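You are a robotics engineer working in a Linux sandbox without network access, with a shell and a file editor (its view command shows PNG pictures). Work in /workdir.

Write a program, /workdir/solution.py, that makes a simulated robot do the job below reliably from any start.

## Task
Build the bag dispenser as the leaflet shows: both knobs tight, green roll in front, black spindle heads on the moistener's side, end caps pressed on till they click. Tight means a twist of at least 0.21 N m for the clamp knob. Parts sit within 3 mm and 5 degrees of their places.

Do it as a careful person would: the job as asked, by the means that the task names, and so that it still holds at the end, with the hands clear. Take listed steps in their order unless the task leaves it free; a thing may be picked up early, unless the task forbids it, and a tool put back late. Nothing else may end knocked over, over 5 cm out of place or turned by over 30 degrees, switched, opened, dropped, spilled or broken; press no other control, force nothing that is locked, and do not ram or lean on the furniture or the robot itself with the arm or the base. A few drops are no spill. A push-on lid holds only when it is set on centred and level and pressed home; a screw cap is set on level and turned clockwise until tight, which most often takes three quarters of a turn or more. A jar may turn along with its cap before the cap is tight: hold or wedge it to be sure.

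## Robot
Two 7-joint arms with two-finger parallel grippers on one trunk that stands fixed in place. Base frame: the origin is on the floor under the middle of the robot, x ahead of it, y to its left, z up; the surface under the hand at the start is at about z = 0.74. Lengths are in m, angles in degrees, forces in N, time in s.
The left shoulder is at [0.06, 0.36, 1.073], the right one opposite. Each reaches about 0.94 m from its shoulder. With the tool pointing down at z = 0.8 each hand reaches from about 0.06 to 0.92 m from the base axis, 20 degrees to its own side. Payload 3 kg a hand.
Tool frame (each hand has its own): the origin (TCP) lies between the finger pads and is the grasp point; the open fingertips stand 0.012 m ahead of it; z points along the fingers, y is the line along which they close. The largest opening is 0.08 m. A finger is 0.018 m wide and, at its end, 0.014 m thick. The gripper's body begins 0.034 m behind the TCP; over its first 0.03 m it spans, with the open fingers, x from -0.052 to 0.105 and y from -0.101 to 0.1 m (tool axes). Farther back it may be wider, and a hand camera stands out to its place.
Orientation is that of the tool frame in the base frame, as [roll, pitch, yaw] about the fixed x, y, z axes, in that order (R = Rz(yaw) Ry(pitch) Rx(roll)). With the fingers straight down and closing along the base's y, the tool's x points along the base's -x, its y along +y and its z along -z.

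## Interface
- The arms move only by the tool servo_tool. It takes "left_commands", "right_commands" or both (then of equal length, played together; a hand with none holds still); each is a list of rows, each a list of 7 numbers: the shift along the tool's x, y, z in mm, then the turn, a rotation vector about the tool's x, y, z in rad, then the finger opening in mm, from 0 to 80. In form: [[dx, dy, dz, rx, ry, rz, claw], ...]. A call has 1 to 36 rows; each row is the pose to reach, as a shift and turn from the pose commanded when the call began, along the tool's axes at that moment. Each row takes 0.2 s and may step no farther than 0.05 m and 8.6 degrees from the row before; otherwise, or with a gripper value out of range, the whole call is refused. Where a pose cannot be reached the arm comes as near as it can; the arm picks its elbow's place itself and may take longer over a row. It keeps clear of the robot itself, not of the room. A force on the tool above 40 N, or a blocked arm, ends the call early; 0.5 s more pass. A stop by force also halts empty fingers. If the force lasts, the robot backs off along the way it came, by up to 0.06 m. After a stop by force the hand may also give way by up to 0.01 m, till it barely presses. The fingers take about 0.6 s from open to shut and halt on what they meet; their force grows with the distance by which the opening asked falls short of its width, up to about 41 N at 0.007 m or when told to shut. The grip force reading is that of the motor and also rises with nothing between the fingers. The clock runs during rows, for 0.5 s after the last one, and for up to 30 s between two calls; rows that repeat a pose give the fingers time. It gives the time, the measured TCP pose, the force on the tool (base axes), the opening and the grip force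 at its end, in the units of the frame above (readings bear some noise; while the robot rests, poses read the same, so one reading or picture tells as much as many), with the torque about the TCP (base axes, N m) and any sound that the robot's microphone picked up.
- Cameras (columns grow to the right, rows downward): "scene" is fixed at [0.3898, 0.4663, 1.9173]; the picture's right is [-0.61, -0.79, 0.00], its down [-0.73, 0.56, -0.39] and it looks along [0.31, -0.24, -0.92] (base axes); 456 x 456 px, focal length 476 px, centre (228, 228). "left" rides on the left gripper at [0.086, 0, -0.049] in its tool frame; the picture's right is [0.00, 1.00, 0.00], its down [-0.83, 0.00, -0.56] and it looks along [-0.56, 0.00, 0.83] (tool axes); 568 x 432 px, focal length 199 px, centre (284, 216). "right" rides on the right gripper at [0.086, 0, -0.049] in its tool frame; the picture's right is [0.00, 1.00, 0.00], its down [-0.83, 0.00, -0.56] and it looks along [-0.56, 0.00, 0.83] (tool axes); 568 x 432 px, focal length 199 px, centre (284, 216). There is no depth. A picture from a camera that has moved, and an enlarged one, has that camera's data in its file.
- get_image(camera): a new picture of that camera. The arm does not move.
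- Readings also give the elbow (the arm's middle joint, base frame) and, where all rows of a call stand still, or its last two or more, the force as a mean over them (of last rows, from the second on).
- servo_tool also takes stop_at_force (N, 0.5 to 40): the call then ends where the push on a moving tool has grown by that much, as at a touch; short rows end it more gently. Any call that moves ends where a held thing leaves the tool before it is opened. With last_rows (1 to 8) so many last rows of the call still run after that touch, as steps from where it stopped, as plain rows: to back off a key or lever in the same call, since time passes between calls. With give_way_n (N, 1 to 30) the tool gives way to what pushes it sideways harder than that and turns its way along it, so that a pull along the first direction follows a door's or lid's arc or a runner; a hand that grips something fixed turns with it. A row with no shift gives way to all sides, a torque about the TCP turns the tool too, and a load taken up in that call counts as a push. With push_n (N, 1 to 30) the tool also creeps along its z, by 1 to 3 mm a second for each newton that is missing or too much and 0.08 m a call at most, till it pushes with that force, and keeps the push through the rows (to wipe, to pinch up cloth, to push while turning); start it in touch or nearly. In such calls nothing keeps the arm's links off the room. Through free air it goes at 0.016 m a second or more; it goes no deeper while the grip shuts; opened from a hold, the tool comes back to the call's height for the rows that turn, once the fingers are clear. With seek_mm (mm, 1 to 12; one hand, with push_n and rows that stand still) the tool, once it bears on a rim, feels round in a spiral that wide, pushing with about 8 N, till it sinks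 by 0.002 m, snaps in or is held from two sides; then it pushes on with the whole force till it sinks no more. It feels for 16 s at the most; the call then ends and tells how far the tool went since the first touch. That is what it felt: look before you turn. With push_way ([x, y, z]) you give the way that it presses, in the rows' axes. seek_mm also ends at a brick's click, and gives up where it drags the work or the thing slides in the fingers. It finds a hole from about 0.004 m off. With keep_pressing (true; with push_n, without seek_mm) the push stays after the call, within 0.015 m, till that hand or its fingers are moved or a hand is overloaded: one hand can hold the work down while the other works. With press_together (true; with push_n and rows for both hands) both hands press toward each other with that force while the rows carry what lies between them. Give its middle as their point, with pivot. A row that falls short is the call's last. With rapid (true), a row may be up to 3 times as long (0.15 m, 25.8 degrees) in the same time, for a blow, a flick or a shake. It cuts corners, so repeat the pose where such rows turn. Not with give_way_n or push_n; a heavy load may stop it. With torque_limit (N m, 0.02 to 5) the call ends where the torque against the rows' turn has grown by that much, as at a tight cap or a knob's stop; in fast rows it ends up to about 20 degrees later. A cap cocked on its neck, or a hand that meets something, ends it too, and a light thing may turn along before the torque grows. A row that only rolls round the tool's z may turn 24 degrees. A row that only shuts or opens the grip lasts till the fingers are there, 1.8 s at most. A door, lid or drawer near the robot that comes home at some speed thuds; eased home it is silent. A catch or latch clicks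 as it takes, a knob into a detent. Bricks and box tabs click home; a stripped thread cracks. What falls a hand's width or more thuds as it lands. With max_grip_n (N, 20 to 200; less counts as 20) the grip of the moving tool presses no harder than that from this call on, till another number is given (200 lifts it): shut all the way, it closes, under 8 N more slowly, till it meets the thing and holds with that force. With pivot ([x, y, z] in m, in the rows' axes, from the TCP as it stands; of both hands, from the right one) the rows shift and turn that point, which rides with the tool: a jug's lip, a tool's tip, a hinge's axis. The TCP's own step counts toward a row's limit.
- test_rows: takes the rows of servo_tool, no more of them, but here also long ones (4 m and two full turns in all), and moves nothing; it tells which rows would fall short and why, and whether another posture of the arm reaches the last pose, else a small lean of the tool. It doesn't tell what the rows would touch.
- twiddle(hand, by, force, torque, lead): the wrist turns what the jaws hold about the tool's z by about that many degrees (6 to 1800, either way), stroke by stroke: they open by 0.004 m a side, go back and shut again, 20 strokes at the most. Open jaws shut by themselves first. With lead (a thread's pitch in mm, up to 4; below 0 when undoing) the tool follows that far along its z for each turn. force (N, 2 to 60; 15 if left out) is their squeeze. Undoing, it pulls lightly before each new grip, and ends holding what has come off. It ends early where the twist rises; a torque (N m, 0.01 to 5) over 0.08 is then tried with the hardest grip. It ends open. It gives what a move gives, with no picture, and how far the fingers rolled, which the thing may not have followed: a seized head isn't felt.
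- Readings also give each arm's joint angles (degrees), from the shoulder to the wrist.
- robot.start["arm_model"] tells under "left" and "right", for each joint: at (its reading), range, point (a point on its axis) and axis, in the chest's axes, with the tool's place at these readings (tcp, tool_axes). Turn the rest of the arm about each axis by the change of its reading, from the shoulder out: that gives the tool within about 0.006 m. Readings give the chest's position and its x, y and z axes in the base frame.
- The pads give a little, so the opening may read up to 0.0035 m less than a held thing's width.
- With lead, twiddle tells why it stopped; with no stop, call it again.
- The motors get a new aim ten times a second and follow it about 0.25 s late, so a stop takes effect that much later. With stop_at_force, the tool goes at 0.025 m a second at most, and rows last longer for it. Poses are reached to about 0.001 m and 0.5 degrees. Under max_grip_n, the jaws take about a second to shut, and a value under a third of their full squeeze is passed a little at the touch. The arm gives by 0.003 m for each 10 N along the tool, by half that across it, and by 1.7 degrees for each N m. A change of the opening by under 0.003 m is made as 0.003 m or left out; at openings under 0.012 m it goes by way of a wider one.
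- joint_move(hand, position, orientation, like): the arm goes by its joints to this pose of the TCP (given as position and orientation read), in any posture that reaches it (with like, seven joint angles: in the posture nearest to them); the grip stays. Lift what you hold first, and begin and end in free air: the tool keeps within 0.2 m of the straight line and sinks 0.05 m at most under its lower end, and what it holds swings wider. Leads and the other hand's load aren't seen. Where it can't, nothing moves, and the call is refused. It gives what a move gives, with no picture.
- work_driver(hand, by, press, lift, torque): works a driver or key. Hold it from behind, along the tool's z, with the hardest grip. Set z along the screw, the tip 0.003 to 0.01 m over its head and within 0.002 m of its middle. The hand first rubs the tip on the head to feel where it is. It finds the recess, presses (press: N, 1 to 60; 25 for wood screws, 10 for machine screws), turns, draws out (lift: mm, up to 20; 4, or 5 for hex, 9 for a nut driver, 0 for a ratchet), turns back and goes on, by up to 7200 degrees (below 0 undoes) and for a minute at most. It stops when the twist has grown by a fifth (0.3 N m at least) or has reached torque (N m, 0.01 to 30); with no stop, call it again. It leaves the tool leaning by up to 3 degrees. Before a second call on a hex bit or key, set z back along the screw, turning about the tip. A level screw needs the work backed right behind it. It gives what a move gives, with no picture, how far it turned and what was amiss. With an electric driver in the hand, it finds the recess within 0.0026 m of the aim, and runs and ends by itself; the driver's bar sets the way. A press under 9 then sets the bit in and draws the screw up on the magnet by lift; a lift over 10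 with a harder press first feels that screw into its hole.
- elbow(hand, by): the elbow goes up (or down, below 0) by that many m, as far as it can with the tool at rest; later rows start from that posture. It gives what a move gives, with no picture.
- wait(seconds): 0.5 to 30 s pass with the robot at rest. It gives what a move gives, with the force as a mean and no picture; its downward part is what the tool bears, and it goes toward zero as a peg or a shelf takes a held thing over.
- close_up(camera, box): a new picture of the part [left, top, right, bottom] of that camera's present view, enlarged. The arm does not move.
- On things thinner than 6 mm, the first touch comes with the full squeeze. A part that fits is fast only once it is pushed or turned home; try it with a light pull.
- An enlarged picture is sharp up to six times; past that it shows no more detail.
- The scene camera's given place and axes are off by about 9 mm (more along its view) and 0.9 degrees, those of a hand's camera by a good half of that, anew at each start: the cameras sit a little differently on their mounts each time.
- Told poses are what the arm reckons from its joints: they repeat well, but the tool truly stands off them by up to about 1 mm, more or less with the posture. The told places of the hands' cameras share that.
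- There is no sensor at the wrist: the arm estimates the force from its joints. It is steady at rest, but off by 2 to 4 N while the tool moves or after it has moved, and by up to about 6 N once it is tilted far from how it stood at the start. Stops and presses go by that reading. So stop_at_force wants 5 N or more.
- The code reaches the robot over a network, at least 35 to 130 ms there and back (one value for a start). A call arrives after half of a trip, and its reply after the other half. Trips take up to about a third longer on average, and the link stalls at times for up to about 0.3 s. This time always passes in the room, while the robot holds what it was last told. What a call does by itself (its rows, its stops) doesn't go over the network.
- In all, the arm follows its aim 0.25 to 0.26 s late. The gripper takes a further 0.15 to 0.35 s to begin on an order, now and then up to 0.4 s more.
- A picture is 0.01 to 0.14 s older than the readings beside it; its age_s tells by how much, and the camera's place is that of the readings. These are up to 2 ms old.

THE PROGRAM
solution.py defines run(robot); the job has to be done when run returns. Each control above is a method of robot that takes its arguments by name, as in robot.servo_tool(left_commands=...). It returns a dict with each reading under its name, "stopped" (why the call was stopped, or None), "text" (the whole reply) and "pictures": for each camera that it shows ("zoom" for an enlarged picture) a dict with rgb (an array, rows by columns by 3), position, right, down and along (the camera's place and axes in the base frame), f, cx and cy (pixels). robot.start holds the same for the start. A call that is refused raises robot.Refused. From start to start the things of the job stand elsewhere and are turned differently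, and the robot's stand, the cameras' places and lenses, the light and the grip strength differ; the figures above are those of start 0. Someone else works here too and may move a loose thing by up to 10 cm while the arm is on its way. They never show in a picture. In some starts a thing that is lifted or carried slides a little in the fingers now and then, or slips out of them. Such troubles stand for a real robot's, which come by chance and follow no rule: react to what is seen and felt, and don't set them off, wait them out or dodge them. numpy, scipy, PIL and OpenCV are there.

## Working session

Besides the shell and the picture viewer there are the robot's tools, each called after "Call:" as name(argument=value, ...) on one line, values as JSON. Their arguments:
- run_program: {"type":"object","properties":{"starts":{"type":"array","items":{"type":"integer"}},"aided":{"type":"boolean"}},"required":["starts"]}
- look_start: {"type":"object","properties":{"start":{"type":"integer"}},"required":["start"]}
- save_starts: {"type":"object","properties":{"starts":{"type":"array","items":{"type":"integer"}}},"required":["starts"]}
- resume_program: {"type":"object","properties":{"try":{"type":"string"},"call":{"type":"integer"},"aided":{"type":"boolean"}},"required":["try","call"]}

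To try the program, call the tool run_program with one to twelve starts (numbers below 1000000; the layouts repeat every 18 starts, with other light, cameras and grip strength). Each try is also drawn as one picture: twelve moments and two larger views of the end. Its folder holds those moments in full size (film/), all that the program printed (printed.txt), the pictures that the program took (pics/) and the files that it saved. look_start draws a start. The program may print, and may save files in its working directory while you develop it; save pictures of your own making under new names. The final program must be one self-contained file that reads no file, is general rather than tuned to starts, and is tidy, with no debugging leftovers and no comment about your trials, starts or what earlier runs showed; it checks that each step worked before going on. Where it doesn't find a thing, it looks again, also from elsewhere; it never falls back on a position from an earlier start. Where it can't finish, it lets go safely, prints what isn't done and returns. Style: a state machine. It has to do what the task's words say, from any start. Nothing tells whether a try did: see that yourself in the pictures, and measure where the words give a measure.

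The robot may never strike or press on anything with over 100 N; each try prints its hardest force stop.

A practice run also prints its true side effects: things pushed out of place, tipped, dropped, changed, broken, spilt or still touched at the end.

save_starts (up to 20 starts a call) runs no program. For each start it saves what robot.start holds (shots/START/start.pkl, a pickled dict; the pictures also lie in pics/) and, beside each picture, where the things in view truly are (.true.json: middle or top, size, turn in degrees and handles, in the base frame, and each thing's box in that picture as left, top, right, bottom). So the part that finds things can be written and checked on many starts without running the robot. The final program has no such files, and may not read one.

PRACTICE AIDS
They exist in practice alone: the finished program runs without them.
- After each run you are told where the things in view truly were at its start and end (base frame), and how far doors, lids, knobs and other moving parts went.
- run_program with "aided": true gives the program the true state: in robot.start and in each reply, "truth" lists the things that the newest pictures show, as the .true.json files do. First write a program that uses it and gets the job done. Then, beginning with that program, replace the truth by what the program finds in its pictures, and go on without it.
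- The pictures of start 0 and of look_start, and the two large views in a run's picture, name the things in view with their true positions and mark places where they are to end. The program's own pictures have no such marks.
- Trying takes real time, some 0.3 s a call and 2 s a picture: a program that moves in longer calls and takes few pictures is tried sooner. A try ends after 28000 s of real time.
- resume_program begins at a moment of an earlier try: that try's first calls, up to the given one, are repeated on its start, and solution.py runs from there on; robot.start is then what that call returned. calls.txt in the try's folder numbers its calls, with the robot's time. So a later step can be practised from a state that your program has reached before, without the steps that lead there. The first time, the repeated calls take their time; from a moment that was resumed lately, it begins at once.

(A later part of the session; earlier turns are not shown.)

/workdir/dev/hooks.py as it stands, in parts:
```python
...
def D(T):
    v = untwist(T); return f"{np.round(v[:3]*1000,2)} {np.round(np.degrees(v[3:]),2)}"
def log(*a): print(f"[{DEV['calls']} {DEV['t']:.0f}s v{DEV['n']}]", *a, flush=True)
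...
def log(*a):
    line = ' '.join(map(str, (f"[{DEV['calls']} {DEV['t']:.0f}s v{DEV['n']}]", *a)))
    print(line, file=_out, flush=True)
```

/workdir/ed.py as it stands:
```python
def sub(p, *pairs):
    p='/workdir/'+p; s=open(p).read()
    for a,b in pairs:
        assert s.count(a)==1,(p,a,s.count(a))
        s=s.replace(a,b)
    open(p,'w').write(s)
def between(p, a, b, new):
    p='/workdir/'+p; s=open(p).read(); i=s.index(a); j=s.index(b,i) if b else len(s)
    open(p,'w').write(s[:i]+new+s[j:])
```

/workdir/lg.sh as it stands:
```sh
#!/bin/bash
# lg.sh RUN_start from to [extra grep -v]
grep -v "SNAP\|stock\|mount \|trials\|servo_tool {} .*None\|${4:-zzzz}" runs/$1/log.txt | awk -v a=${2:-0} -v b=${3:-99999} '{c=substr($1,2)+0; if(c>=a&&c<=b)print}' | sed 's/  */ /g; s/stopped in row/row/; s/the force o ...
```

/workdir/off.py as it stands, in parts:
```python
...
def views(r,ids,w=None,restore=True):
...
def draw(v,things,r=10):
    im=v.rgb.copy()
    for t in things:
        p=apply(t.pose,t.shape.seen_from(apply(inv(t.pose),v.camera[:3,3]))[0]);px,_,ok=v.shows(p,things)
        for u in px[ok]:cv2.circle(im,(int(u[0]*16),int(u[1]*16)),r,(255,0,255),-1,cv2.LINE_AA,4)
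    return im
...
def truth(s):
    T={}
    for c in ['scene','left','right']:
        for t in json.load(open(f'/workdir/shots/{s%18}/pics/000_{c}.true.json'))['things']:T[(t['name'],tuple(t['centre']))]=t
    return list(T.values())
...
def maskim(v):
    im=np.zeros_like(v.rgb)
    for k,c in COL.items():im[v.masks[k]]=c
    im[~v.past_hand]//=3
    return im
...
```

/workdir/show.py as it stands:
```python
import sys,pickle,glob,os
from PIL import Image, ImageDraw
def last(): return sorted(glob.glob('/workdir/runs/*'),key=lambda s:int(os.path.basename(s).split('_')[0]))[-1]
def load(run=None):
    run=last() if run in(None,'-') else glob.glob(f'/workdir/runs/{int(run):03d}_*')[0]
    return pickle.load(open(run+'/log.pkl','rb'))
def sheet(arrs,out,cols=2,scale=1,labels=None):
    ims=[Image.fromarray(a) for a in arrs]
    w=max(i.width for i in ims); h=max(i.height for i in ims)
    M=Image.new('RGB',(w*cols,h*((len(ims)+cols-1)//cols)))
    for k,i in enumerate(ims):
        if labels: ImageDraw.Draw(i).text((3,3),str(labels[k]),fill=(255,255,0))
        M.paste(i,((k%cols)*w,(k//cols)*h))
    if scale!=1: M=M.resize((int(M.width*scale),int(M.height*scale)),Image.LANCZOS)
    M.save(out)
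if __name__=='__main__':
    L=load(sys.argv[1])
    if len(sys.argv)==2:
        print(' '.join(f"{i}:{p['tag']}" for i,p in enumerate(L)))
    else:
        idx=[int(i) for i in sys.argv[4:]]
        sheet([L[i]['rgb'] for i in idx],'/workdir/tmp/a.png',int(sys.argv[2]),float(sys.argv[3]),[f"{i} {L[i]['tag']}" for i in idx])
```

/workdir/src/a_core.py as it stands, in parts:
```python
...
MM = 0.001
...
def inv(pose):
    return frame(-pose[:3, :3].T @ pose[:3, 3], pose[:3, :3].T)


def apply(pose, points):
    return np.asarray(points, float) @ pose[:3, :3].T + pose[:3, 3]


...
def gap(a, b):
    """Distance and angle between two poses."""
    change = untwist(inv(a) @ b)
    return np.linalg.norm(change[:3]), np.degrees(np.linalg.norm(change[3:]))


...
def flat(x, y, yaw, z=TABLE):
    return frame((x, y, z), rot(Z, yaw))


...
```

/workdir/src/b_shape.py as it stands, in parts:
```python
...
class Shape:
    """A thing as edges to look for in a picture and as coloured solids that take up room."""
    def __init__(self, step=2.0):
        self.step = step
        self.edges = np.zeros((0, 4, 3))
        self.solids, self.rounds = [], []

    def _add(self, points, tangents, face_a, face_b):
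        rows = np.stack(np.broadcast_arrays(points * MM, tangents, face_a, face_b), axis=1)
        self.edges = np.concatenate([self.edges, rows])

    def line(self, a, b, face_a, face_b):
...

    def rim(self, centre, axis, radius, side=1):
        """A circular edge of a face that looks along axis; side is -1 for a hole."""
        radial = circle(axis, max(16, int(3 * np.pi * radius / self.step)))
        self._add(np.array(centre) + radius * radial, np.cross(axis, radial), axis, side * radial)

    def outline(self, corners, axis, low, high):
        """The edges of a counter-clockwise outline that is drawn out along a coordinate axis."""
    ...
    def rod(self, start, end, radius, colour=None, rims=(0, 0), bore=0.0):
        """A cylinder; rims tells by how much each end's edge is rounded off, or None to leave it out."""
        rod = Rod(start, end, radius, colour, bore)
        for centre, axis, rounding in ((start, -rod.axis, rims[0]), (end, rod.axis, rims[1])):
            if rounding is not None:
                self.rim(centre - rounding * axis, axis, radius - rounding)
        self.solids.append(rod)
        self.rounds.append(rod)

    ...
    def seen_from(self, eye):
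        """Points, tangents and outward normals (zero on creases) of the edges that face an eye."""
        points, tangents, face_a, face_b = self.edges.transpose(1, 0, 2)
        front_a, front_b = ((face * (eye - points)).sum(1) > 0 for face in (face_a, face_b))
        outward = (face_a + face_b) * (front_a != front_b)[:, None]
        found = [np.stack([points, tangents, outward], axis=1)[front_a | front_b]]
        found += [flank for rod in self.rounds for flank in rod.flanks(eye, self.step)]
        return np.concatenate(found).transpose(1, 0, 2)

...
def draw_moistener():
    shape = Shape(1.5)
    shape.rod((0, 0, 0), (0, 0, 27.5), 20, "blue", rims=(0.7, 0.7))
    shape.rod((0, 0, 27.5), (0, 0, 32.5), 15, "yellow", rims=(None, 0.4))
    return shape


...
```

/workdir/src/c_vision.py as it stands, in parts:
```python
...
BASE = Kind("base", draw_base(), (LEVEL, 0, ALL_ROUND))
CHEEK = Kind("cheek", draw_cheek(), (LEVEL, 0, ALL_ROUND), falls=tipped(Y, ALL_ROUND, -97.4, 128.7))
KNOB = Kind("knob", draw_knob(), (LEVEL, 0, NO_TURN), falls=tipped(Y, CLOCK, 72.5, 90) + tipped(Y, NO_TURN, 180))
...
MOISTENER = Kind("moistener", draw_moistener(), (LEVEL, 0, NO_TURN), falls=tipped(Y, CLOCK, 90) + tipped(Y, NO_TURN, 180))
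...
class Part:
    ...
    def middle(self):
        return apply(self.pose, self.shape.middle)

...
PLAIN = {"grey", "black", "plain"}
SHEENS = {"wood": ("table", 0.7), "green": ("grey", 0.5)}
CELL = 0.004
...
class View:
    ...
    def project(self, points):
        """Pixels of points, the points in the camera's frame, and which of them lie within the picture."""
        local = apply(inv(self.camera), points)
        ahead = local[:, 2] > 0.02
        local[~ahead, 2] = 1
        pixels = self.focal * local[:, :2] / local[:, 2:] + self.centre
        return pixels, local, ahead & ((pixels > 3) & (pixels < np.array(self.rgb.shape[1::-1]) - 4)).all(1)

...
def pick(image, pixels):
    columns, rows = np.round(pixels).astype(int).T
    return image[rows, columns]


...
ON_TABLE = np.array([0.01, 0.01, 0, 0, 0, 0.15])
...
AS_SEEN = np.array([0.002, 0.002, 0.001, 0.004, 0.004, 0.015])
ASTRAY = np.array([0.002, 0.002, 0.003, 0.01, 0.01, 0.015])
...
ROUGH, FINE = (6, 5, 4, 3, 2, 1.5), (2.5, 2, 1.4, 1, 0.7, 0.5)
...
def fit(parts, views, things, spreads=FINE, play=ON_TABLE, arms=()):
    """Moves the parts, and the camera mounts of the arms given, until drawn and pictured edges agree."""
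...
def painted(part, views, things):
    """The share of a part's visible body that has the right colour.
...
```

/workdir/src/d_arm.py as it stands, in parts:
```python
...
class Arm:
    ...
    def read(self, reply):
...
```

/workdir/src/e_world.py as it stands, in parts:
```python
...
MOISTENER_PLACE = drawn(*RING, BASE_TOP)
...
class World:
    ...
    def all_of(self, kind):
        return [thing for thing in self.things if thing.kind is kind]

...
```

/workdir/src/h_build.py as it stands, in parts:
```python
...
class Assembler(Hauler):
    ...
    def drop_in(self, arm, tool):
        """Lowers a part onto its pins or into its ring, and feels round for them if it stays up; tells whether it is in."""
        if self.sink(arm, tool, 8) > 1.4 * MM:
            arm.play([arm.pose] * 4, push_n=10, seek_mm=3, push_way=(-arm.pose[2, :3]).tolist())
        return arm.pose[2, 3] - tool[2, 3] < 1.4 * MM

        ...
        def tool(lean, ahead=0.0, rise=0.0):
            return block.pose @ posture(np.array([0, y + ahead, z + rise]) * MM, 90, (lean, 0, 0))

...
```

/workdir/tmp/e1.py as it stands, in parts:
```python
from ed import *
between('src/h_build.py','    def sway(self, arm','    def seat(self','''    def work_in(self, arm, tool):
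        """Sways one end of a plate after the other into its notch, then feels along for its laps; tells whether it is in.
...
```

View /workdir/tmp/a.png

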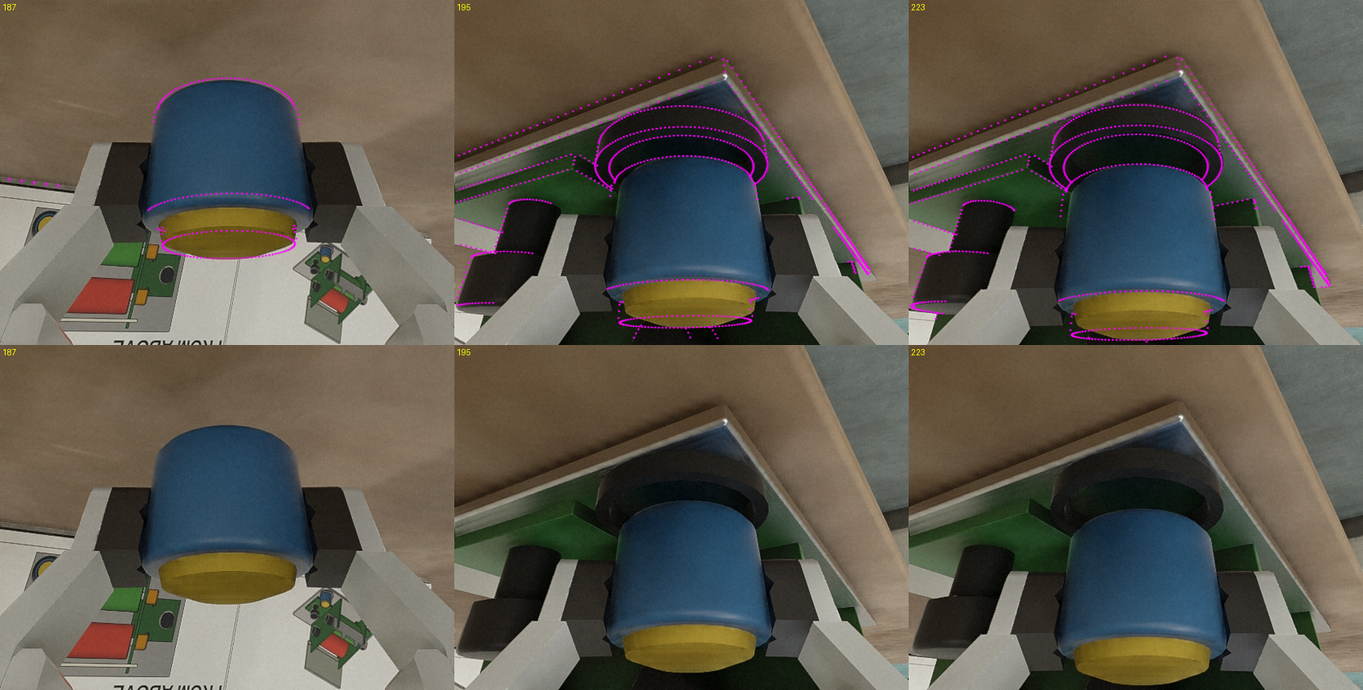

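```bash
cd /workdir && PYTHONPATH=.:$PYTHONPATH python3 - <<'EOF'
from ed import *
sub('src/b_shape.py',
('''        self.edges = np.zeros((0, 4, 3))
''','''        self.edges, self.sharp = np.zeros((0, 4, 3)), np.zeros(0, bool)
'''),
('''    def _add(self, points, tangents, face_a, face_b):
        rows = np.stack(np.broadcast_arrays(points * MM, tangents, face_a, face_b), axis=1)
        self.edges = np.concatenate([self.edges, rows])
''','''    def _add(self, points, tangents, face_a, face_b, sharp=True):
        rows = np.stack(np.broadcast_arrays(points * MM, tangents, face_a, face_b), axis=1)
        self.edges, self.sharp = np.concatenate([self.edges, rows]), np.r_[self.sharp, np.full(len(rows), sharp)]
'''),
('''    def rim(self, centre, axis, radius, side=1):
        """A circular edge of a face that looks along axis; side is -1 for a hole."""''','''    def rim(self, centre, axis, radius, side=1, sharp=True):
        """A circular edge of a face that looks along axis; side is -1 for a hole. If not sharp, it shows only in outline."""'''),
('np.cross(axis, radial), axis, side * radial)','np.cross(axis, radial), axis, side * radial, sharp)'),
('self.rim(centre - rounding * axis, axis, radius - rounding)','self.rim(centre - rounding * axis, axis, radius - rounding, sharp=rounding < 0.5)'),
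('[front_a | front_b]]','[(front_a != front_b) | (front_a & self.sharp)]]'))
EOF
cat > t16.py <<'EOF'
# moistener dims
from off import *
import re
print([t for t in truth(0) if 'moist' in t['name']][0])
sets=[]
for d in sorted(glob.glob('runs/059*')+glob.glob('runs/053_start11[12]')+glob.glob('runs/048_start100')):
    r=d[5:8]+'.'+d.split('start')[1];L=open(d+'/log.txt').read()
    a=[int(m[1])-1 for m in re.finditer(r'v(\d+)\]    measure \w+ moistener  0\.[3-9]',L)][:1]
    b=[int(m[1])-1 for m in re.finditer(r'v(\d+)\]    measure \w+ moistener held',L)][:1]
    c=[int(m[1])-1 for m in re.finditer(r'v(\d+)\]    left moistener',L)][:1]
    for tag,ids in (('table',a),('held',b),('ring',c)):
        for i in ids:
            w,vs=views(r,[i]);p=w.all_of(MOISTENER)[0];sets.append((tag,w,vs,p,p.pose,r,i))
def mk(r,h,r0,r1,pr,pf,pt,prr):
    s=Shape(1.5);s.rod((0,0,0),(0,0,h),r,'blue',rims=(r0,r1));s.rod((0,0,h),(0,0,pt),pr,'yellow',rims=(None,prr));s.rim((0,0,pf),Z,pr);return s
def score(x,show=False):
    sh=mk(*x);out=[]
    for tag,w,vs,p,pose,r,i in sets:
        p.shape=sh;p.pose=pose;fit([p],vs,w.things,ROUGH[2:]+FINE[2:],ASTRAY if tag=='ring' else ON_TABLE);out.append(p.support)
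        if show:print(r,i,tag,round(p.support,2),D(inv(pose)@p.pose))
    return np.mean(out)
if __name__=='__main__':
    x=np.array([20,27.5,.8,.8,15,27.5,32.5,.3]);best=score(x);print(best)
    for step in (1,.5,.25):
        for rep in range(2):
            for k in range(8):
                for sg in (1,-1):
                    y=x.copy();y[k]+=sg*step*(.5 if k in(0,2,3,4,7) else 1)
                    if y[2]<.5 or y[3]<.5 or not 0<=y[7]<.5:continue
                    s=score(y)
                    if s>best:best,x=s,y;break
            print(step,x,best,flush=True)
    score(x,True)
EOF
python3 t16.py
```

```text
{'name': 'finger moistener', 'centre': [0.816, -0.339, 0.756], 'size': [0.04, 0.04, 0.033], 'yaw': -91.0, 'tilt': 0, 'foot_top_z': [0.74, 0.773], 'box': [193, 243, 215, 264]}
0.6048924875327288
1 [19.5 28.5  0.8  0.8 15.  27.5 33.5  0.3] 0.7587101690775782
1 [19.5 28.5  0.8  0.8 15.  27.5 33.5  0.3] 0.7587101690775782
0.5 [19.5 28.5  0.8  0.8 15.  27.5 33.5  0.3] 0.7587101690775782
0.5 [19.5 28.5  0.8  0.8 15.  27.5 33.5  0.3] 0.7587101690775782
0.25 [19.5  28.25  0.8   0.8  15.   27.5  33.25  0.3 ] 0.7630708052391145
0.25 [19.5  28.25  0.8   0.8  15.   27.5  33.25  0.3 ] 0.7630708052391145
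048.100 322 table 0.88 [-0.71 -1.73  0.  ] [ 0.  0. -0.]
048.100 323 held 0.65 [-0.41 -0.44 -1.38] [ 0.14 -0.11 -0.  ]
048.100 342 ring 0.86 [ 1.8  -1.15 -0.58] [ 0.19  0.18 -0.  ]
053.111 194 table 0.87 [-3.68  0.89  0.  ] [0. 0. 0.]
053.111 195 held 0.5 [-0.94  0.6  -1.93] [-0.03 -0.39 -0.  ]
053.111 201 ring 0.81 [ 1.41 -0.94 -0.81] [0.07 0.22 0.  ]
053.112 194 table 0.86 [-2.64 -2.28  0.  ] [ 0.  0. -0.]
053.112 195 held 0.5 [-0.63 -0.56 -1.4 ] [ 0.16 -0.3  -0.  ]
053.112 201 ring 0.83 [ 1.6  -1.79 -0.99] [0.13 0.24 0.  ]
059.116 210 table 0.87 [-0.82 -0.47  0.  ] [ 0.  0. -0.]
059.116 211 held 0.64 [-0.28 -0.57 -1.41] [0.   0.11 0.  ]
059.116 217 ring 0.81 [ 2.27 -1.51 -0.98] [0.08 0.29 0.  ]
059.117 186 table 0.88 [-1.36 -1.22  0.  ] [ 0.  0. -0.]
059.117 187 held 0.5 [-0.42 -0.38 -1.47] [ 0.06 -0.07 -0.  ]
059.117 243 ring 0.79 [ 2.02 -1.28 -0.6 ] [-0.04  0.23  0.  ]
059.118 229 table 0.88 [-1.32 -1.54  0.  ] [ 0.  0. -0.]
059.118 230 held 0.73 [-0.66 -0.21 -1.29] [-0.02  0.05 -0.  ]
059.118 249 ring 0.82 [ 2.05 -1.14 -0.94] [0.04 0.28 0.  ]
059.119 186 table 0.86 [-1.9  -1.65  0.  ] [ 0.  0. -0.]
059.119 187 held 0.66 [-0.45 -0.87 -1.21] [-0.    0.06  0.  ]
059.119 193 ring 0.79 [ 2.03 -0.39 -0.09] [-0.07  0.22  0.  ]
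059.120 171 table 0.86 [-1.26 -1.54  0.  ] [ 0.  0. -0.]
059.120 172 held 0.64 [-0.96 -0.18 -1.14] [ 0.11 -0.03 -0.  ]
059.120 178 ring 0.82 [ 1.94 -2.   -0.43] [-0.06  0.23  0.  ]
059.121 201 table 0.86 [-1.53 -2.07  0.  ] [ 0.  0. -0.]
059.121 202 held 0.64 [-0.48  0.21 -1.3 ] [ 0.09 -0.14 -0.  ]
059.121 208 ring 0.8 [ 2.02 -1.29 -0.64] [-0.06  0.25  0.  ]
```

```bash
cd /workdir && cat > t17.py <<'EOF'
from t16 import *
import t16
def prep():
    for n,(tag,w,vs,p,pose,r,i) in enumerate(sets):
        if tag=='ring':
            b=w.all_of(BASE)[0];_,v2=views(r,[i-1],w,False);vs+=v2
            b.riders=[t for t in w.things if t.kind in (CHEEK,KNOB)];fit([b],vs,w.things,FINE,AS_SEEN);sets[n]=(tag,w,vs,p,b.pose@MOISTENER_PLACE,r,i)
prep()
def score(x,show=False):
    sh=mk(*x);out=[];ims=[]
    for tag,w,vs,p,pose,r,i in sets:
        p.shape=sh;p.pose=pose;fit([p],vs,w.things,ROUGH[2:]+FINE[2:],np.array([.002,.002,0,0,0,0]) if tag=='ring' else ON_TABLE)
        d=gap(pose,p.pose)[0]/MM
        out.append(p.support-(tag=='ring')*.1*d*d)
        if show:
            print(tag,round(p.support,2),np.round((inv(pose)@p.pose)[:3,3]/MM,1),end=' | ')
            if r in('059.117','059.118'):ims.append(draw(vs[0],[p]))
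    if show:sheet(ims,'tmp/a.png',3,.8,range(6))
    return np.mean(out)
x=np.array([20,28,.8,.8,15,27.5,33,.3]);best=score(x);print(best)
for step in (1,1,.5,.5,.25):
    for k in range(8):
        for sg in (1,-1):
            y=x.copy();y[k]+=sg*step*(.5 if k in(0,2,3,4,7) else 1)
            if y[2]<.5 or y[3]<.5 or not 0<=y[7]<.5:continue
            s=score(y)
            if s>best:best,x=s,y;break
    print(step,x,best,flush=True)
score(x,True)
EOF
python3 t17.py
```

```text
{'name': 'finger moistener', 'centre': [0.816, -0.339, 0.756], 'size': [0.04, 0.04, 0.033], 'yaw': -91.0, 'tilt': 0, 'foot_top_z': [0.74, 0.773], 'box': [193, 243, 215, 264]}
0.3702243634504854
1 [19.5 29.   0.8  0.8 15.  27.5 32.   0.3] 0.5758968710695489
1 [20.  29.   0.8  0.8 15.5 27.5 31.   0.3] 0.668920508144222
0.5 [20.25 28.5   0.55  0.8  15.5  27.5  31.    0.3 ] 0.720636817098097
0.5 [20.25 28.5   0.55  0.8  15.5  27.5  31.    0.3 ] 0.720636817098097
0.25 [20.25 28.25  0.55  0.8  15.38 27.5  31.    0.3 ] 0.7322976903763908
table 0.82 [1.3 0.2 0. ] | held 0.63 [0.9 0.8 0.4] | ring 0.78 [ 0.1 -0.2 -0. ] | table 0.7 [-0.9  0.9  0. ] | held 0.55 [ 1.   0.5 -0.1] | ring 0.82 [-1. -0. -0.] | table 0.82 [-1.   0.3  0. ] | held 0.54 [0.1 0.6 0.6] | ring 0.84 [-0.2 -0.7  0. ] | table 0.81 [1.3 1.5 0. ] | held 0.71 [1.1 0.8 0.4] | ring 0.79 [ 0.2  0.  -0. ] | table 0.83 [1.2 0.3 0. ] | held 0.54 [0.9 0.4 0.5] | ring 0.8 [ 0.3 -0.  -0. ] | table 0.83 [0.8 0.5 0. ] | held 0.82 [0.7 1.  0.5] | ring 0.66 [ 0.3  0.3 -0. ] | table 0.8 [0.1 0.3 0. ] | held 0.67 [0.9 0.4 0.5] | ring 0.78 [-0.5  0.8 -0. ] | table 0.85 [0.8 0.3 0. ] | held 0.66 [0.5 1.1 0.6] | ring 0.82 [ 0.3 -0.3 -0. ] | table 0.8 [ 0.6 -0.   0. ] | held 0.64 [0.9 1.5 0.5] | ring 0.76 [ 0.3 -0.1  0. ] | 
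```

View /workdir/tmp/a.png

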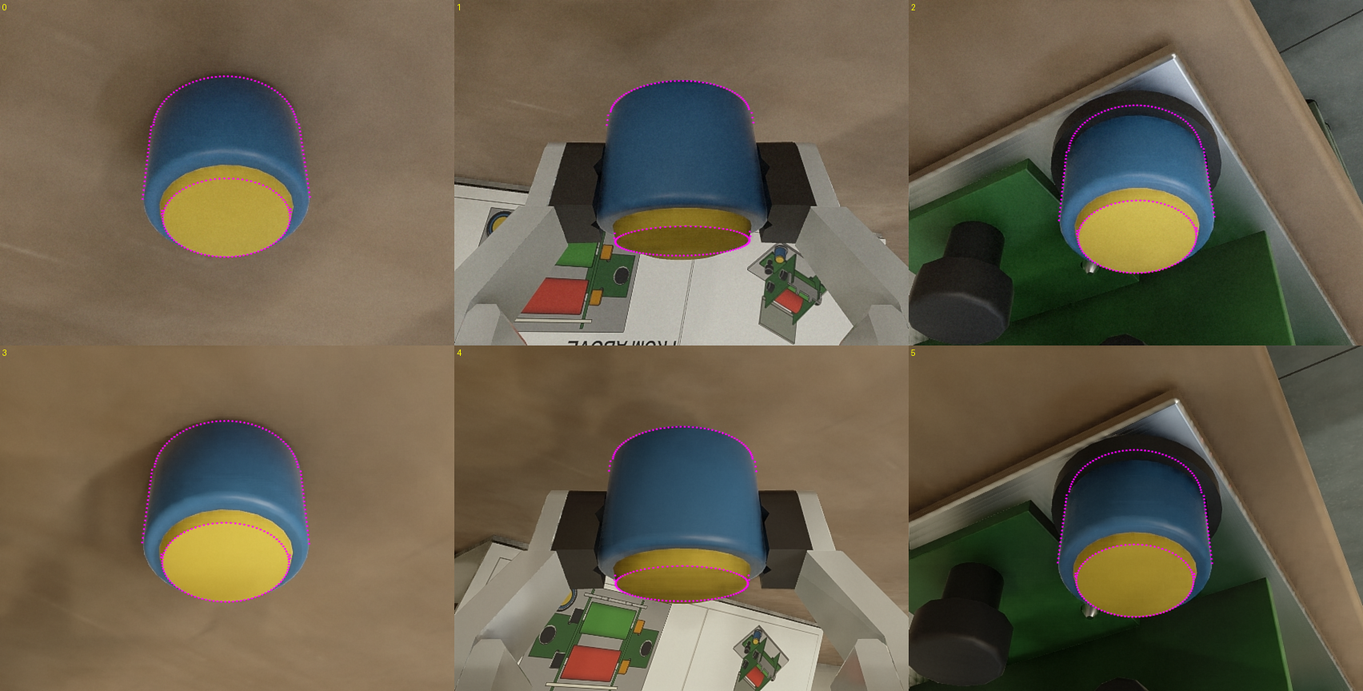

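```bash
cd /workdir && sed -i 's/s.rim((0,0,pf),Z,pr)/s.rim((0,0,h),Z,pr)/' t16.py && sed -i 's/^x=np.array.*;best/x=np.array([20,26.5,.6,.7,15.4,27.5,31,.3]);best/; s/if y\[2\]<.5 or y\[3\]<.5/if k==5 or not(.5<=y[2]<.75 and .5<=y[3]<.75)/' t17.py && python3 t17.py | tail -n +2
```

```text
0.6438497598181359
1 [20.5 27.5  0.6  0.7 15.9 27.5 31.   0.3] 0.6767474195358973
1 [20.5 27.5  0.6  0.7 15.9 27.5 31.   0.3] 0.6767474195358973
0.5 [20.25 27.5   0.6   0.7  15.65 27.5  31.    0.3 ] 0.7056493303253283
0.5 [20.25 27.5   0.6   0.7  15.65 27.5  31.    0.3 ] 0.7056493303253283
0.25 [20.25 27.25  0.6   0.57 15.65 27.5  31.    0.42] 0.7554531570771004
table 0.87 [1.3 0.3 0. ] | held 0.64 [0.6 0.2 0.7] | ring 0.87 [-0.  -0.1  0. ] | table 0.83 [-0.9  0.9  0. ] | held 0.57 [0.4 0.5 0.1] | ring 0.83 [-1.2  0.1 -0. ] | table 0.83 [-1.   0.4  0. ] | held 0.53 [-0.1  0.2  0.8] | ring 0.87 [-0.4 -0.6  0. ] | table 0.83 [1.2 1.6 0. ] | held 0.69 [0.8 0.3 0.6] | ring 0.79 [ 0.1  0.1 -0. ] | table 0.85 [1.2 0.4 0. ] | held 0.54 [ 0.2 -0.1  1.3] | ring 0.83 [ 0.2 -0.  -0. ] | table 0.86 [0.8 0.5 0. ] | held 0.79 [0.4 0.5 0.8] | ring 0.67 [ 0.2  0.2 -0. ] | table 0.87 [0.  0.4 0. ] | held 0.71 [0.6 0.1 0.7] | ring 0.78 [-0.6  0.9 -0. ] | table 0.86 [0.7 0.4 0. ] | held 0.68 [0.2 0.6 0.8] | ring 0.85 [ 0.2 -0.3  0. ] | table 0.85 [0.6 0.1 0. ] | held 0.66 [0.4 1.  0.8] | ring 0.8 [ 0.2 -0.1  0. ] | 
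```

View /workdir/tmp/a.png

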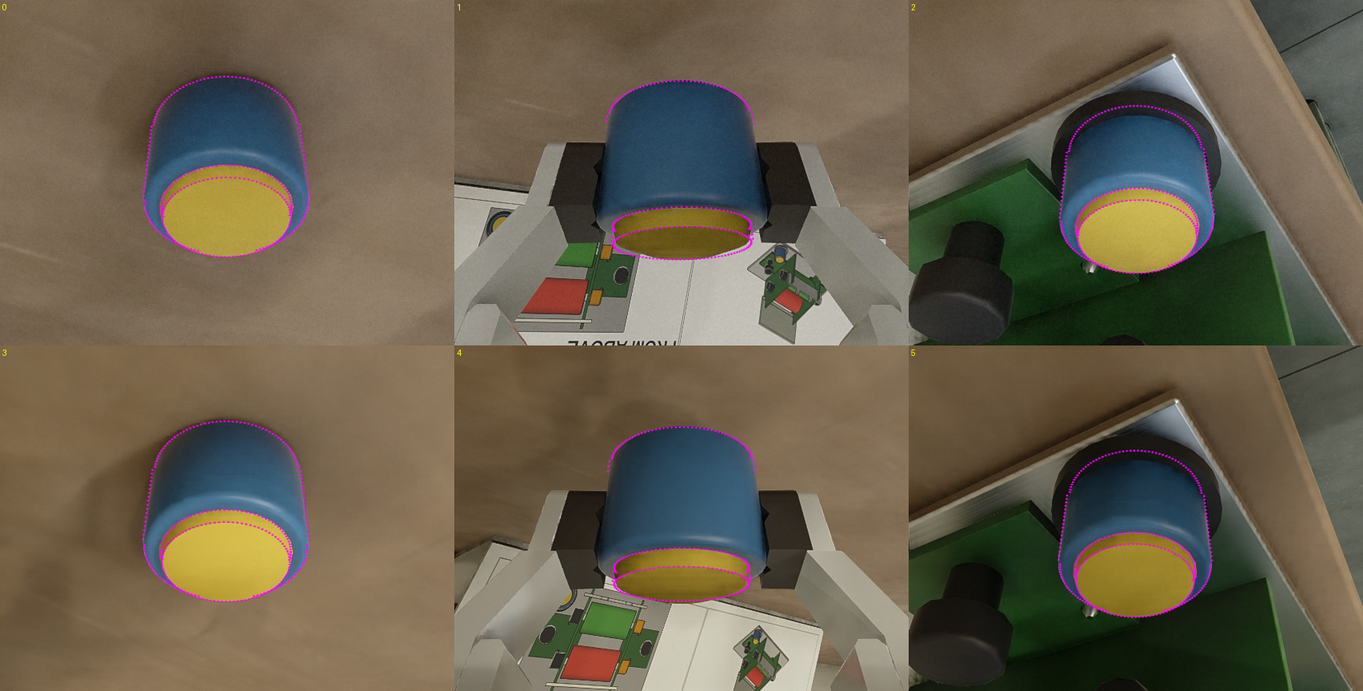

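```bash
cd /workdir && PYTHONPATH=.:$PYTHONPATH python3 - <<'EOF'
from ed import *
sub('src/b_shape.py',('''    shape.rod((0, 0, 0), (0, 0, 27.5), 20, "blue", rims=(0.7, 0.7))
    shape.rod((0, 0, 27.5), (0, 0, 32.5), 15, "yellow", rims=(None, 0.4))
''','''    shape.rod((0, 0, 0), (0, 0, 27.2), 20.2, "blue", rims=(0.6, 0.6))
    shape.rod((0, 0, 27.2), (0, 0, 31), 15.6, "yellow", rims=(None, 0.4))
    shape.rim((0, 0, 27.2), Z, 15.6)
'''))
EOF
W=140 ./lg.sh 059_start118 0 9999 "STATE\|joint_move" | grep -a -B5 -A2 "TROUBLE" | cut -c1-160; echo; W=170 ./lg.sh 059_start119 0 9999 STATE | grep -a -B14 -A3 "TROUBLE"
```

```text
[130 250s v35] measure left base 0.83 [-2.67 -0.21 -0. ] [0. 0. 0.05]
[133 258s v35] haul 4 (0, -1) left 0 0.0 [-2.5 3.4 -2. ] 7.4 [661. -34.3 766.9] [180. 0.1 92.8]
[136 262s v36] measure left base 0.94 [-0.31 -0.29 -0. ] [0. 0. -0.89]
[136 262s v36] take cheek right [891.9 -136.4 815. ] [-180. 25. -175.6] [658.8 18.3 823. ] [-180. 25. -178.1]
[139 274s v37] measure right cheek 0.03 [0. 0. 0.] [0. 0. 0.]
[139 274s v37] TROUBLE CHEEKS the cheek is not where it was thought to be
[165 342s v48] examine cheek 0.77 [840.1 -192.5 740.4] [-0.1 0.1 -84.7]
[172 362s v51] examine moistener 0.54 [817.8 -350.9 741.4] [1.8 -1.2 -0. ]
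--
[226 456s v68] short [0.1 -0.18 -0.56]
[230 460s v70] sight base 0.82 [0.13 -0.18 -0.01] [0.1 0.17 0.08] cheek 0.90 [-0.18 0.34 -0.55] [-0.04 0.13 -0.29]
[230 460s v70] left cheek [0.03 -0.07 -0.49]
[230 460s v70] take knob right [643.5 -154.8 770. ] [-180. 0. -120.] [660.7 -34.1 789.7] [-179.9 0.2 -102.9]
[233 470s v71] measure right knob 0.29 [0. 0. 0.] [0. 0. 0.]
[233 470s v71] TROUBLE KNOBS the knob is not where it was thought to be
[260 539s v82] examine knob 0.3 [642.8 -154.7 740.3] [-0.1 0.4 -0. ]
[260 539s v82] take knob right [642.9 -154.7 770. ] [-180. 0. -120.] [660.8 -33.4 789.7] [-179.9 0.2 -103. ]
--
[813 1721s v229] take moistener right [817.4 -350.9 763. ] [180. 12. -135.] [596.9 -37.9 771.5] [-180. 12. -117.7]
[815 1727s v230] measure right moistener 0.7 [-0.28 -0.72 0. ] [0. 0. 0.]
[816 1731s v230] right servo_tool {'stop_at_force': 15} [816.9 -351.2 762.8] [179.9 11.9 -134.9] F [0.9 -1.2 -0.1] M [0.05 0.09 -0.02] w 54.
[819 1734s v231] measure right moistener held 0.78 [1.97 2.44 -0.95] [0.77 -1.01 -0. ]
[819 1734s v231] SLIP moistener row 17 (right hand): the held thing left the tool; the commanded pose is now the measured one 0.0 [680.4 -15
[819 1734s v231] TROUBLE MOISTENER the moistener has slipped in the fingers
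[849 1815s v242] examine moistener 0.5 [692.4 -185.4 741.3] [0.7 0.4 0. ]
[849 1815s v242] take moistener right [692.5 -185.6 763. ] [-180. 12. -120.] [597.9 -37.7 771.5] [-180. 12. -117.7]

[188 479s v55] measure left knob 0.75 [0.17 -0.06 0. ] [0. 0. 0.]
[189 483s v55] left servo_tool {'stop_at_force': 15} [691.5 -223. 770.1] [179.9 25.1 134.6] F [0. -0.9 1.7] M [0.16 0.19 0.19] w 46.1 0.0 | None {}
[195 489s v56] measure left knob held 0.86 [-1.51 0.53 2.18] [0.43 0.64 -0. ]
[199 499s v58] sight base 0.77 [0.37 -1. 0.3 ] [-0.03 0. -0.16] knob 0.81 [-0.47 0.36 0.15] [-0.18 -0.01 0. ]
[205 503s v60] sight base 0.64 [0.56 0.39 0.18] [0.03 -0.01 -0.1 ] knob 0.83 [0.18 -0.28 -0.09] [-0.04 0.16 0. ]
[210 510s v60] left servo_tool {'stop_at_force': 8} [690.5 213. 797.7] [179.8 25.3 101.9] F [-0.2 -1.7 0. ] M [0.23 0.25 0.06] w 28.2 38.0 | row 5 (left hand): touch
[210 510s v60] short [-0.26 0.13 9.07]
[211 514s v60] left servo_tool {'push_n': 10, 'seek_mm': 3, 'push_way': [0.4273578633871924, -0.003155837031452363, 0.9040770416805001]} [690.2 215.1 790.3] [180. 25.3 10
[214 515s v62] sight base 0.68 [-0.16 -0.07 0.52] [-0.02 -0.02 -0.01] knob 0.83 [-0.18 0.18 -0.15] [0.73 0.75 0. ]
[220 520s v64] sight base 0.63 [-0. 0.01 0.2 ] [0.04 -0.03 -0.1 ] knob 0.80 [-0.09 0.17 0. ] [0.02 -0.01 -0. ]
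[225 526s v64] left servo_tool {'stop_at_force': 8} [690.6 213.5 797.7] [179.6 26.2 101.7] F [-0.1 -1.3 1.1] M [0.07 0.25 0.27] w 28.2 37.8 | row 5 (left hand): touch
[225 526s v64] short [-0.5 0.15 8.91]
[226 530s v64] left servo_tool {'push_n': 10, 'seek_mm': 3, 'push_way': [0.44150585279174515, -0.006263994233221187, 0.8972365041207809]} [690.3 215.2 790.3] [179.9 26.4 
[229 532s v66] sight base 0.67 [-0.09 0.04 0.46] [-0.01 -0.04 -0.03] knob 0.82 [-0.17 0.06 -0.1 ] [0.6 0.69 0. ]
[229 532s v66] TROUBLE KNOBS the knob sits awry in the fingers
[231 537s v67] measure left knob held 0.84 [0.18 -0.01 -0.05] [0.03 0.02 -0. ]
[236 543s v67] left servo_tool {'stop_at_force': 7} [678.7 274.7 769.8] [179.8 27.4 176.6] F [0.2 1.1 5.4] M [-0.17 0.27 -0.11] w 28.2 38.1 | None {}
[239 547s v68] measure left knob 0.82 [2.03 0.99 0. ] [0. 0. 0.]
```

```bash
cd /workdir && cat > t15.py <<'EOF'
from off import *
ims=[]
for r,i in (('59.118',70),('59.118',80),('59.118',82)):
    w,vs=views(r,[i]);k=min(w.all_of(KNOB) or [Part(KNOB,flat(.6428,-.1547,0))],key=lambda k:np.linalg.norm(k.middle[:2]-(.643,-.155)))
    if np.linalg.norm(k.middle[:2]-(.643,-.155))>.01:k=Part(KNOB,flat(.6428,-.1547,0))
    fit([k],vs,w.things,ROUGH[1:]+FINE[2:]);print(i,k.kind.name,k.support,painted(k,vs,w.things));ims+=[draw(vs[0],[k]),maskim(vs[0])]
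    v=vs[0];t=v.tones-v.arm.table_tone;px,_,_=v.project(apply(k.pose,[[0,0,.031],[.005,.005,.031]]));print([np.round([p[0]-p[1],p[1]-p[2],p.mean()],2) for p in pick(t,px)],v.arm.table_tone)
sheet(ims,'tmp/a.png',4,.6,range(6))
EOF
python3 t15.py
```

```text
70 knob 0.29372843567299955 0.3472222222222222
[array([-0.2 , -0.25, -0.2 ], dtype=float32), array([-0.17, -0.25, -0.28], dtype=float32)] [4.62 4.4  4.07]
80 knob 0.47068268266966223 0.5833333333333334
[array([-0.2 , -0.27, -0.27], dtype=float32), array([-0.19, -0.25, -0.36], dtype=float32)] [4.62 4.4  4.07]
82 knob 0.47637294456002793 0.5555555555555556
[array([-0.19, -0.25, -0.25], dtype=float32), array([-0.18, -0.25, -0.32], dtype=float32)] [4.62 4.4  4.07]
```

View /workdir/tmp/a.png

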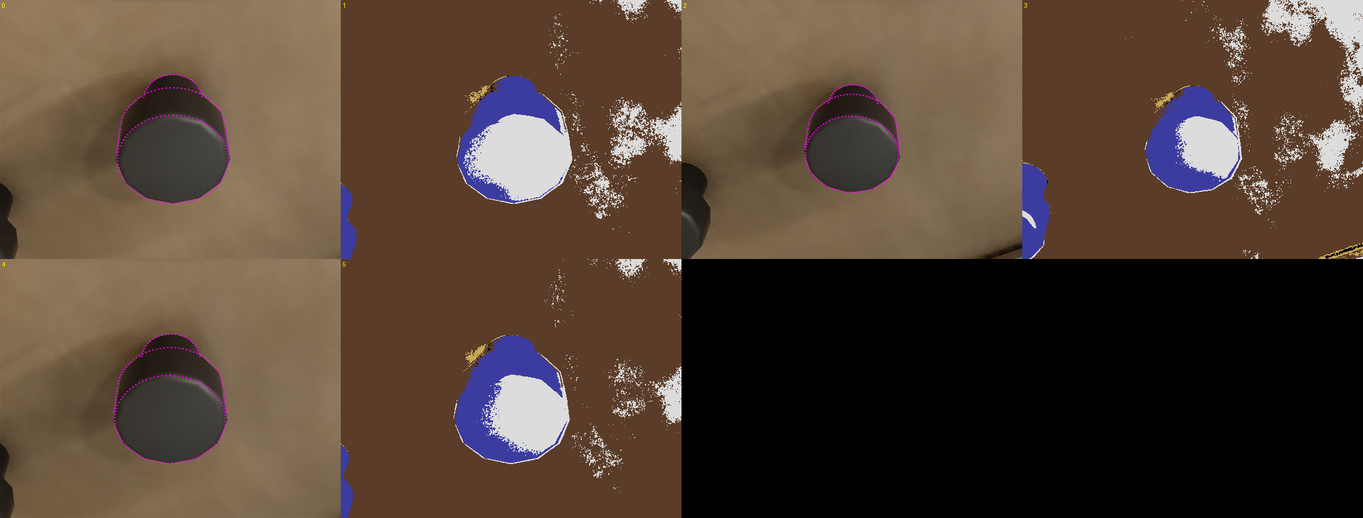

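```bash
cd /workdir && PYTHONPATH=.:$PYTHONPATH python3 - <<'EOF'
from ed import *
sub('src/c_vision.py',('"green": ("grey", 0.5)}','"green": ("grey", 0.5), "black": ("grey", 0.6)}'))
sub('src/h_build.py',('''        return arm.pose[2, 3] - tool[2, 3] < 1.4 * MM''','''        return arm.pose[2, 3] - tool[2, 3] < 2.6 * MM'''))
EOF
grep -a "slide\|stock plate block\|stock leaflet\|measure left plate block" runs/059_start120/log.txt | cut -c1-150; grep -a "slide" runs/0{41,44,45,48,53,59}*/log.txt | sed 's/runs.//; s/.log.txt:\[[^]]*\]//' | cut -c1-90;  python3 off.py 59.120 3 0.8 162 167 168
```

```text
[19 43s v8]     stock leaflet [1083.2  -69.5  875.2] [1005.1  -82.8  742. ] [ 0.  30.   9.7] 0.55
[19 43s v8]     stock plate block [914.5 499.5 750. ] [914.5 499.5 740. ] [   0.     0.  -105.4] 0.0
[545 1204s v145]    measure left plate block  0.92 [0.8  1.48 0.  ] [0.   0.   0.06]
[545 1204s v145] slide -135.0 38 [907.  500.7 778. ] [180.   38.  164.7]
[549 1216s v146]    measure left plate block  0.91 [-0.14  7.27  0.  ] [0.   0.   0.17]
[612 1341s v163]    measure left plate block  0.83 [-0.35  0.97 -0.  ] [ 0.    0.   -0.19]
[612 1341s v163] slide 127.72545448285221 26 [732.8 548.9 759. ] [180.   26.  164.7]
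[634 1393s v171]     stock leaflet [1083.2  -69.5  875.2] [1005.1  -82.8  742. ] [ 0.  30.   9.7] 0.55
[634 1393s v171]     stock plate block [910.  500.6 750. ] [910.  500.6 740. ] [   0.     0.  -105.2] 0.78
041_start47 slide -75.0 20 [859.  466.8 778. ] [180.   20.  158.6]
041_start48 slide -135.0 38 [907.4 500.7 778. ] [180.   38.  164.4]
041_start48 slide 134.197790501939 26 [726.3 550.9 759. ] [180.   26.  164.6]
041_start49 slide -75.0 20 [854.7 530.  778. ] [ 180.    20.  -158.2]
041_start49 slide 68.33437272240927 14 [740.2 484.8 759. ] [ 180.    14.  -158.3]
045_start90 slide -145.0 38 [917.1 504.4 778. ] [180.   38.  167.6]
045_start91 slide -55.0 14 [843.8 454.3 778. ] [180.   14.  172.8]
045_start91 slide 48.39932692922843 14 [741.7 467.5 759. ] [180.   14.  172.4]
045_start92 slide -85.0 38 [893.2 570.8 778. ] [180.   38.  152.6]
045_start92 slide 81.70467183167156 32 [772.  634.3 759. ] [180.  32. 152.]
048_start100 slide -45.0 14 [829.  455.7 778. ] [180.   14.  179.5]
048_start100 slide 38.855162945349846 14 [736.7 456.2 759. ] [180.   14.  179.5]
048_start100 slide 28.51583640643784 14 [746.5 456.6 759. ] [180.   14.  179.4]
053_start108 slide -145.0 38 [918.  503.5 778. ] [180.   38.  167.7]
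053_start108 slide 137.49117445257818 32 [731.2 545.5 759. ] [180.   32.  167.4]
053_start111 slide -35.0 14 [825.2 437.8 778. ] [180.  14. 180.]
053_start111 slide 32.4388710085498 14 [741.1 436.8 759. ] [ 180.    14.  -179.4]
053_start114 slide -55.0 14 [845.9 407.6 778. ] [180.  14. 155.]
053_start115 slide -85.0 26 [853.7 509.2 778. ] [180.   26.  151.8]
059_start116 slide -125.0 38 [916.3 459.7 778. ] [-180.    38.  -165.7]
059_start116 slide 117.87603070152984 20 [751.8 417.  759. ] [ 180.    20.  -165.1]
059_start117 slide -65.0 38 [900.4 542.5 778. ] [180.  38. 153.]
059_start117 slide 57.79323018737725 32 [801.7 592.1 759. ] [180.   32.  153.5]
059_start118 slide -45.0 14 [829.3 455.5 778. ] [180.   14.  179.8]
059_start118 slide 42.8720625241975 14 [732.6 454.8 759. ] [-180.    14.  -179.5]
059_start119 slide -75.0 20 [858.3 467.5 778. ] [180.   20.  158.8]
059_start119 slide 65.4251254875997 14 [746.3 512.  759. ] [180.   14.  158.9]
059_start120 slide -135.0 38 [907.  500.7 778. ] [180.   38.  164.7]
059_start120 slide 127.72545448285221 26 [732.8 548.9 759. ] [180.   26.  164.7]
059_start121 slide -75.0 20 [854.2 530.2 778. ] [ 180.    20.  -158.2]
059_start121 slide 67.5151333282702 14 [741.3 485.5 759. ] [-180.    14.  -158.5]
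```

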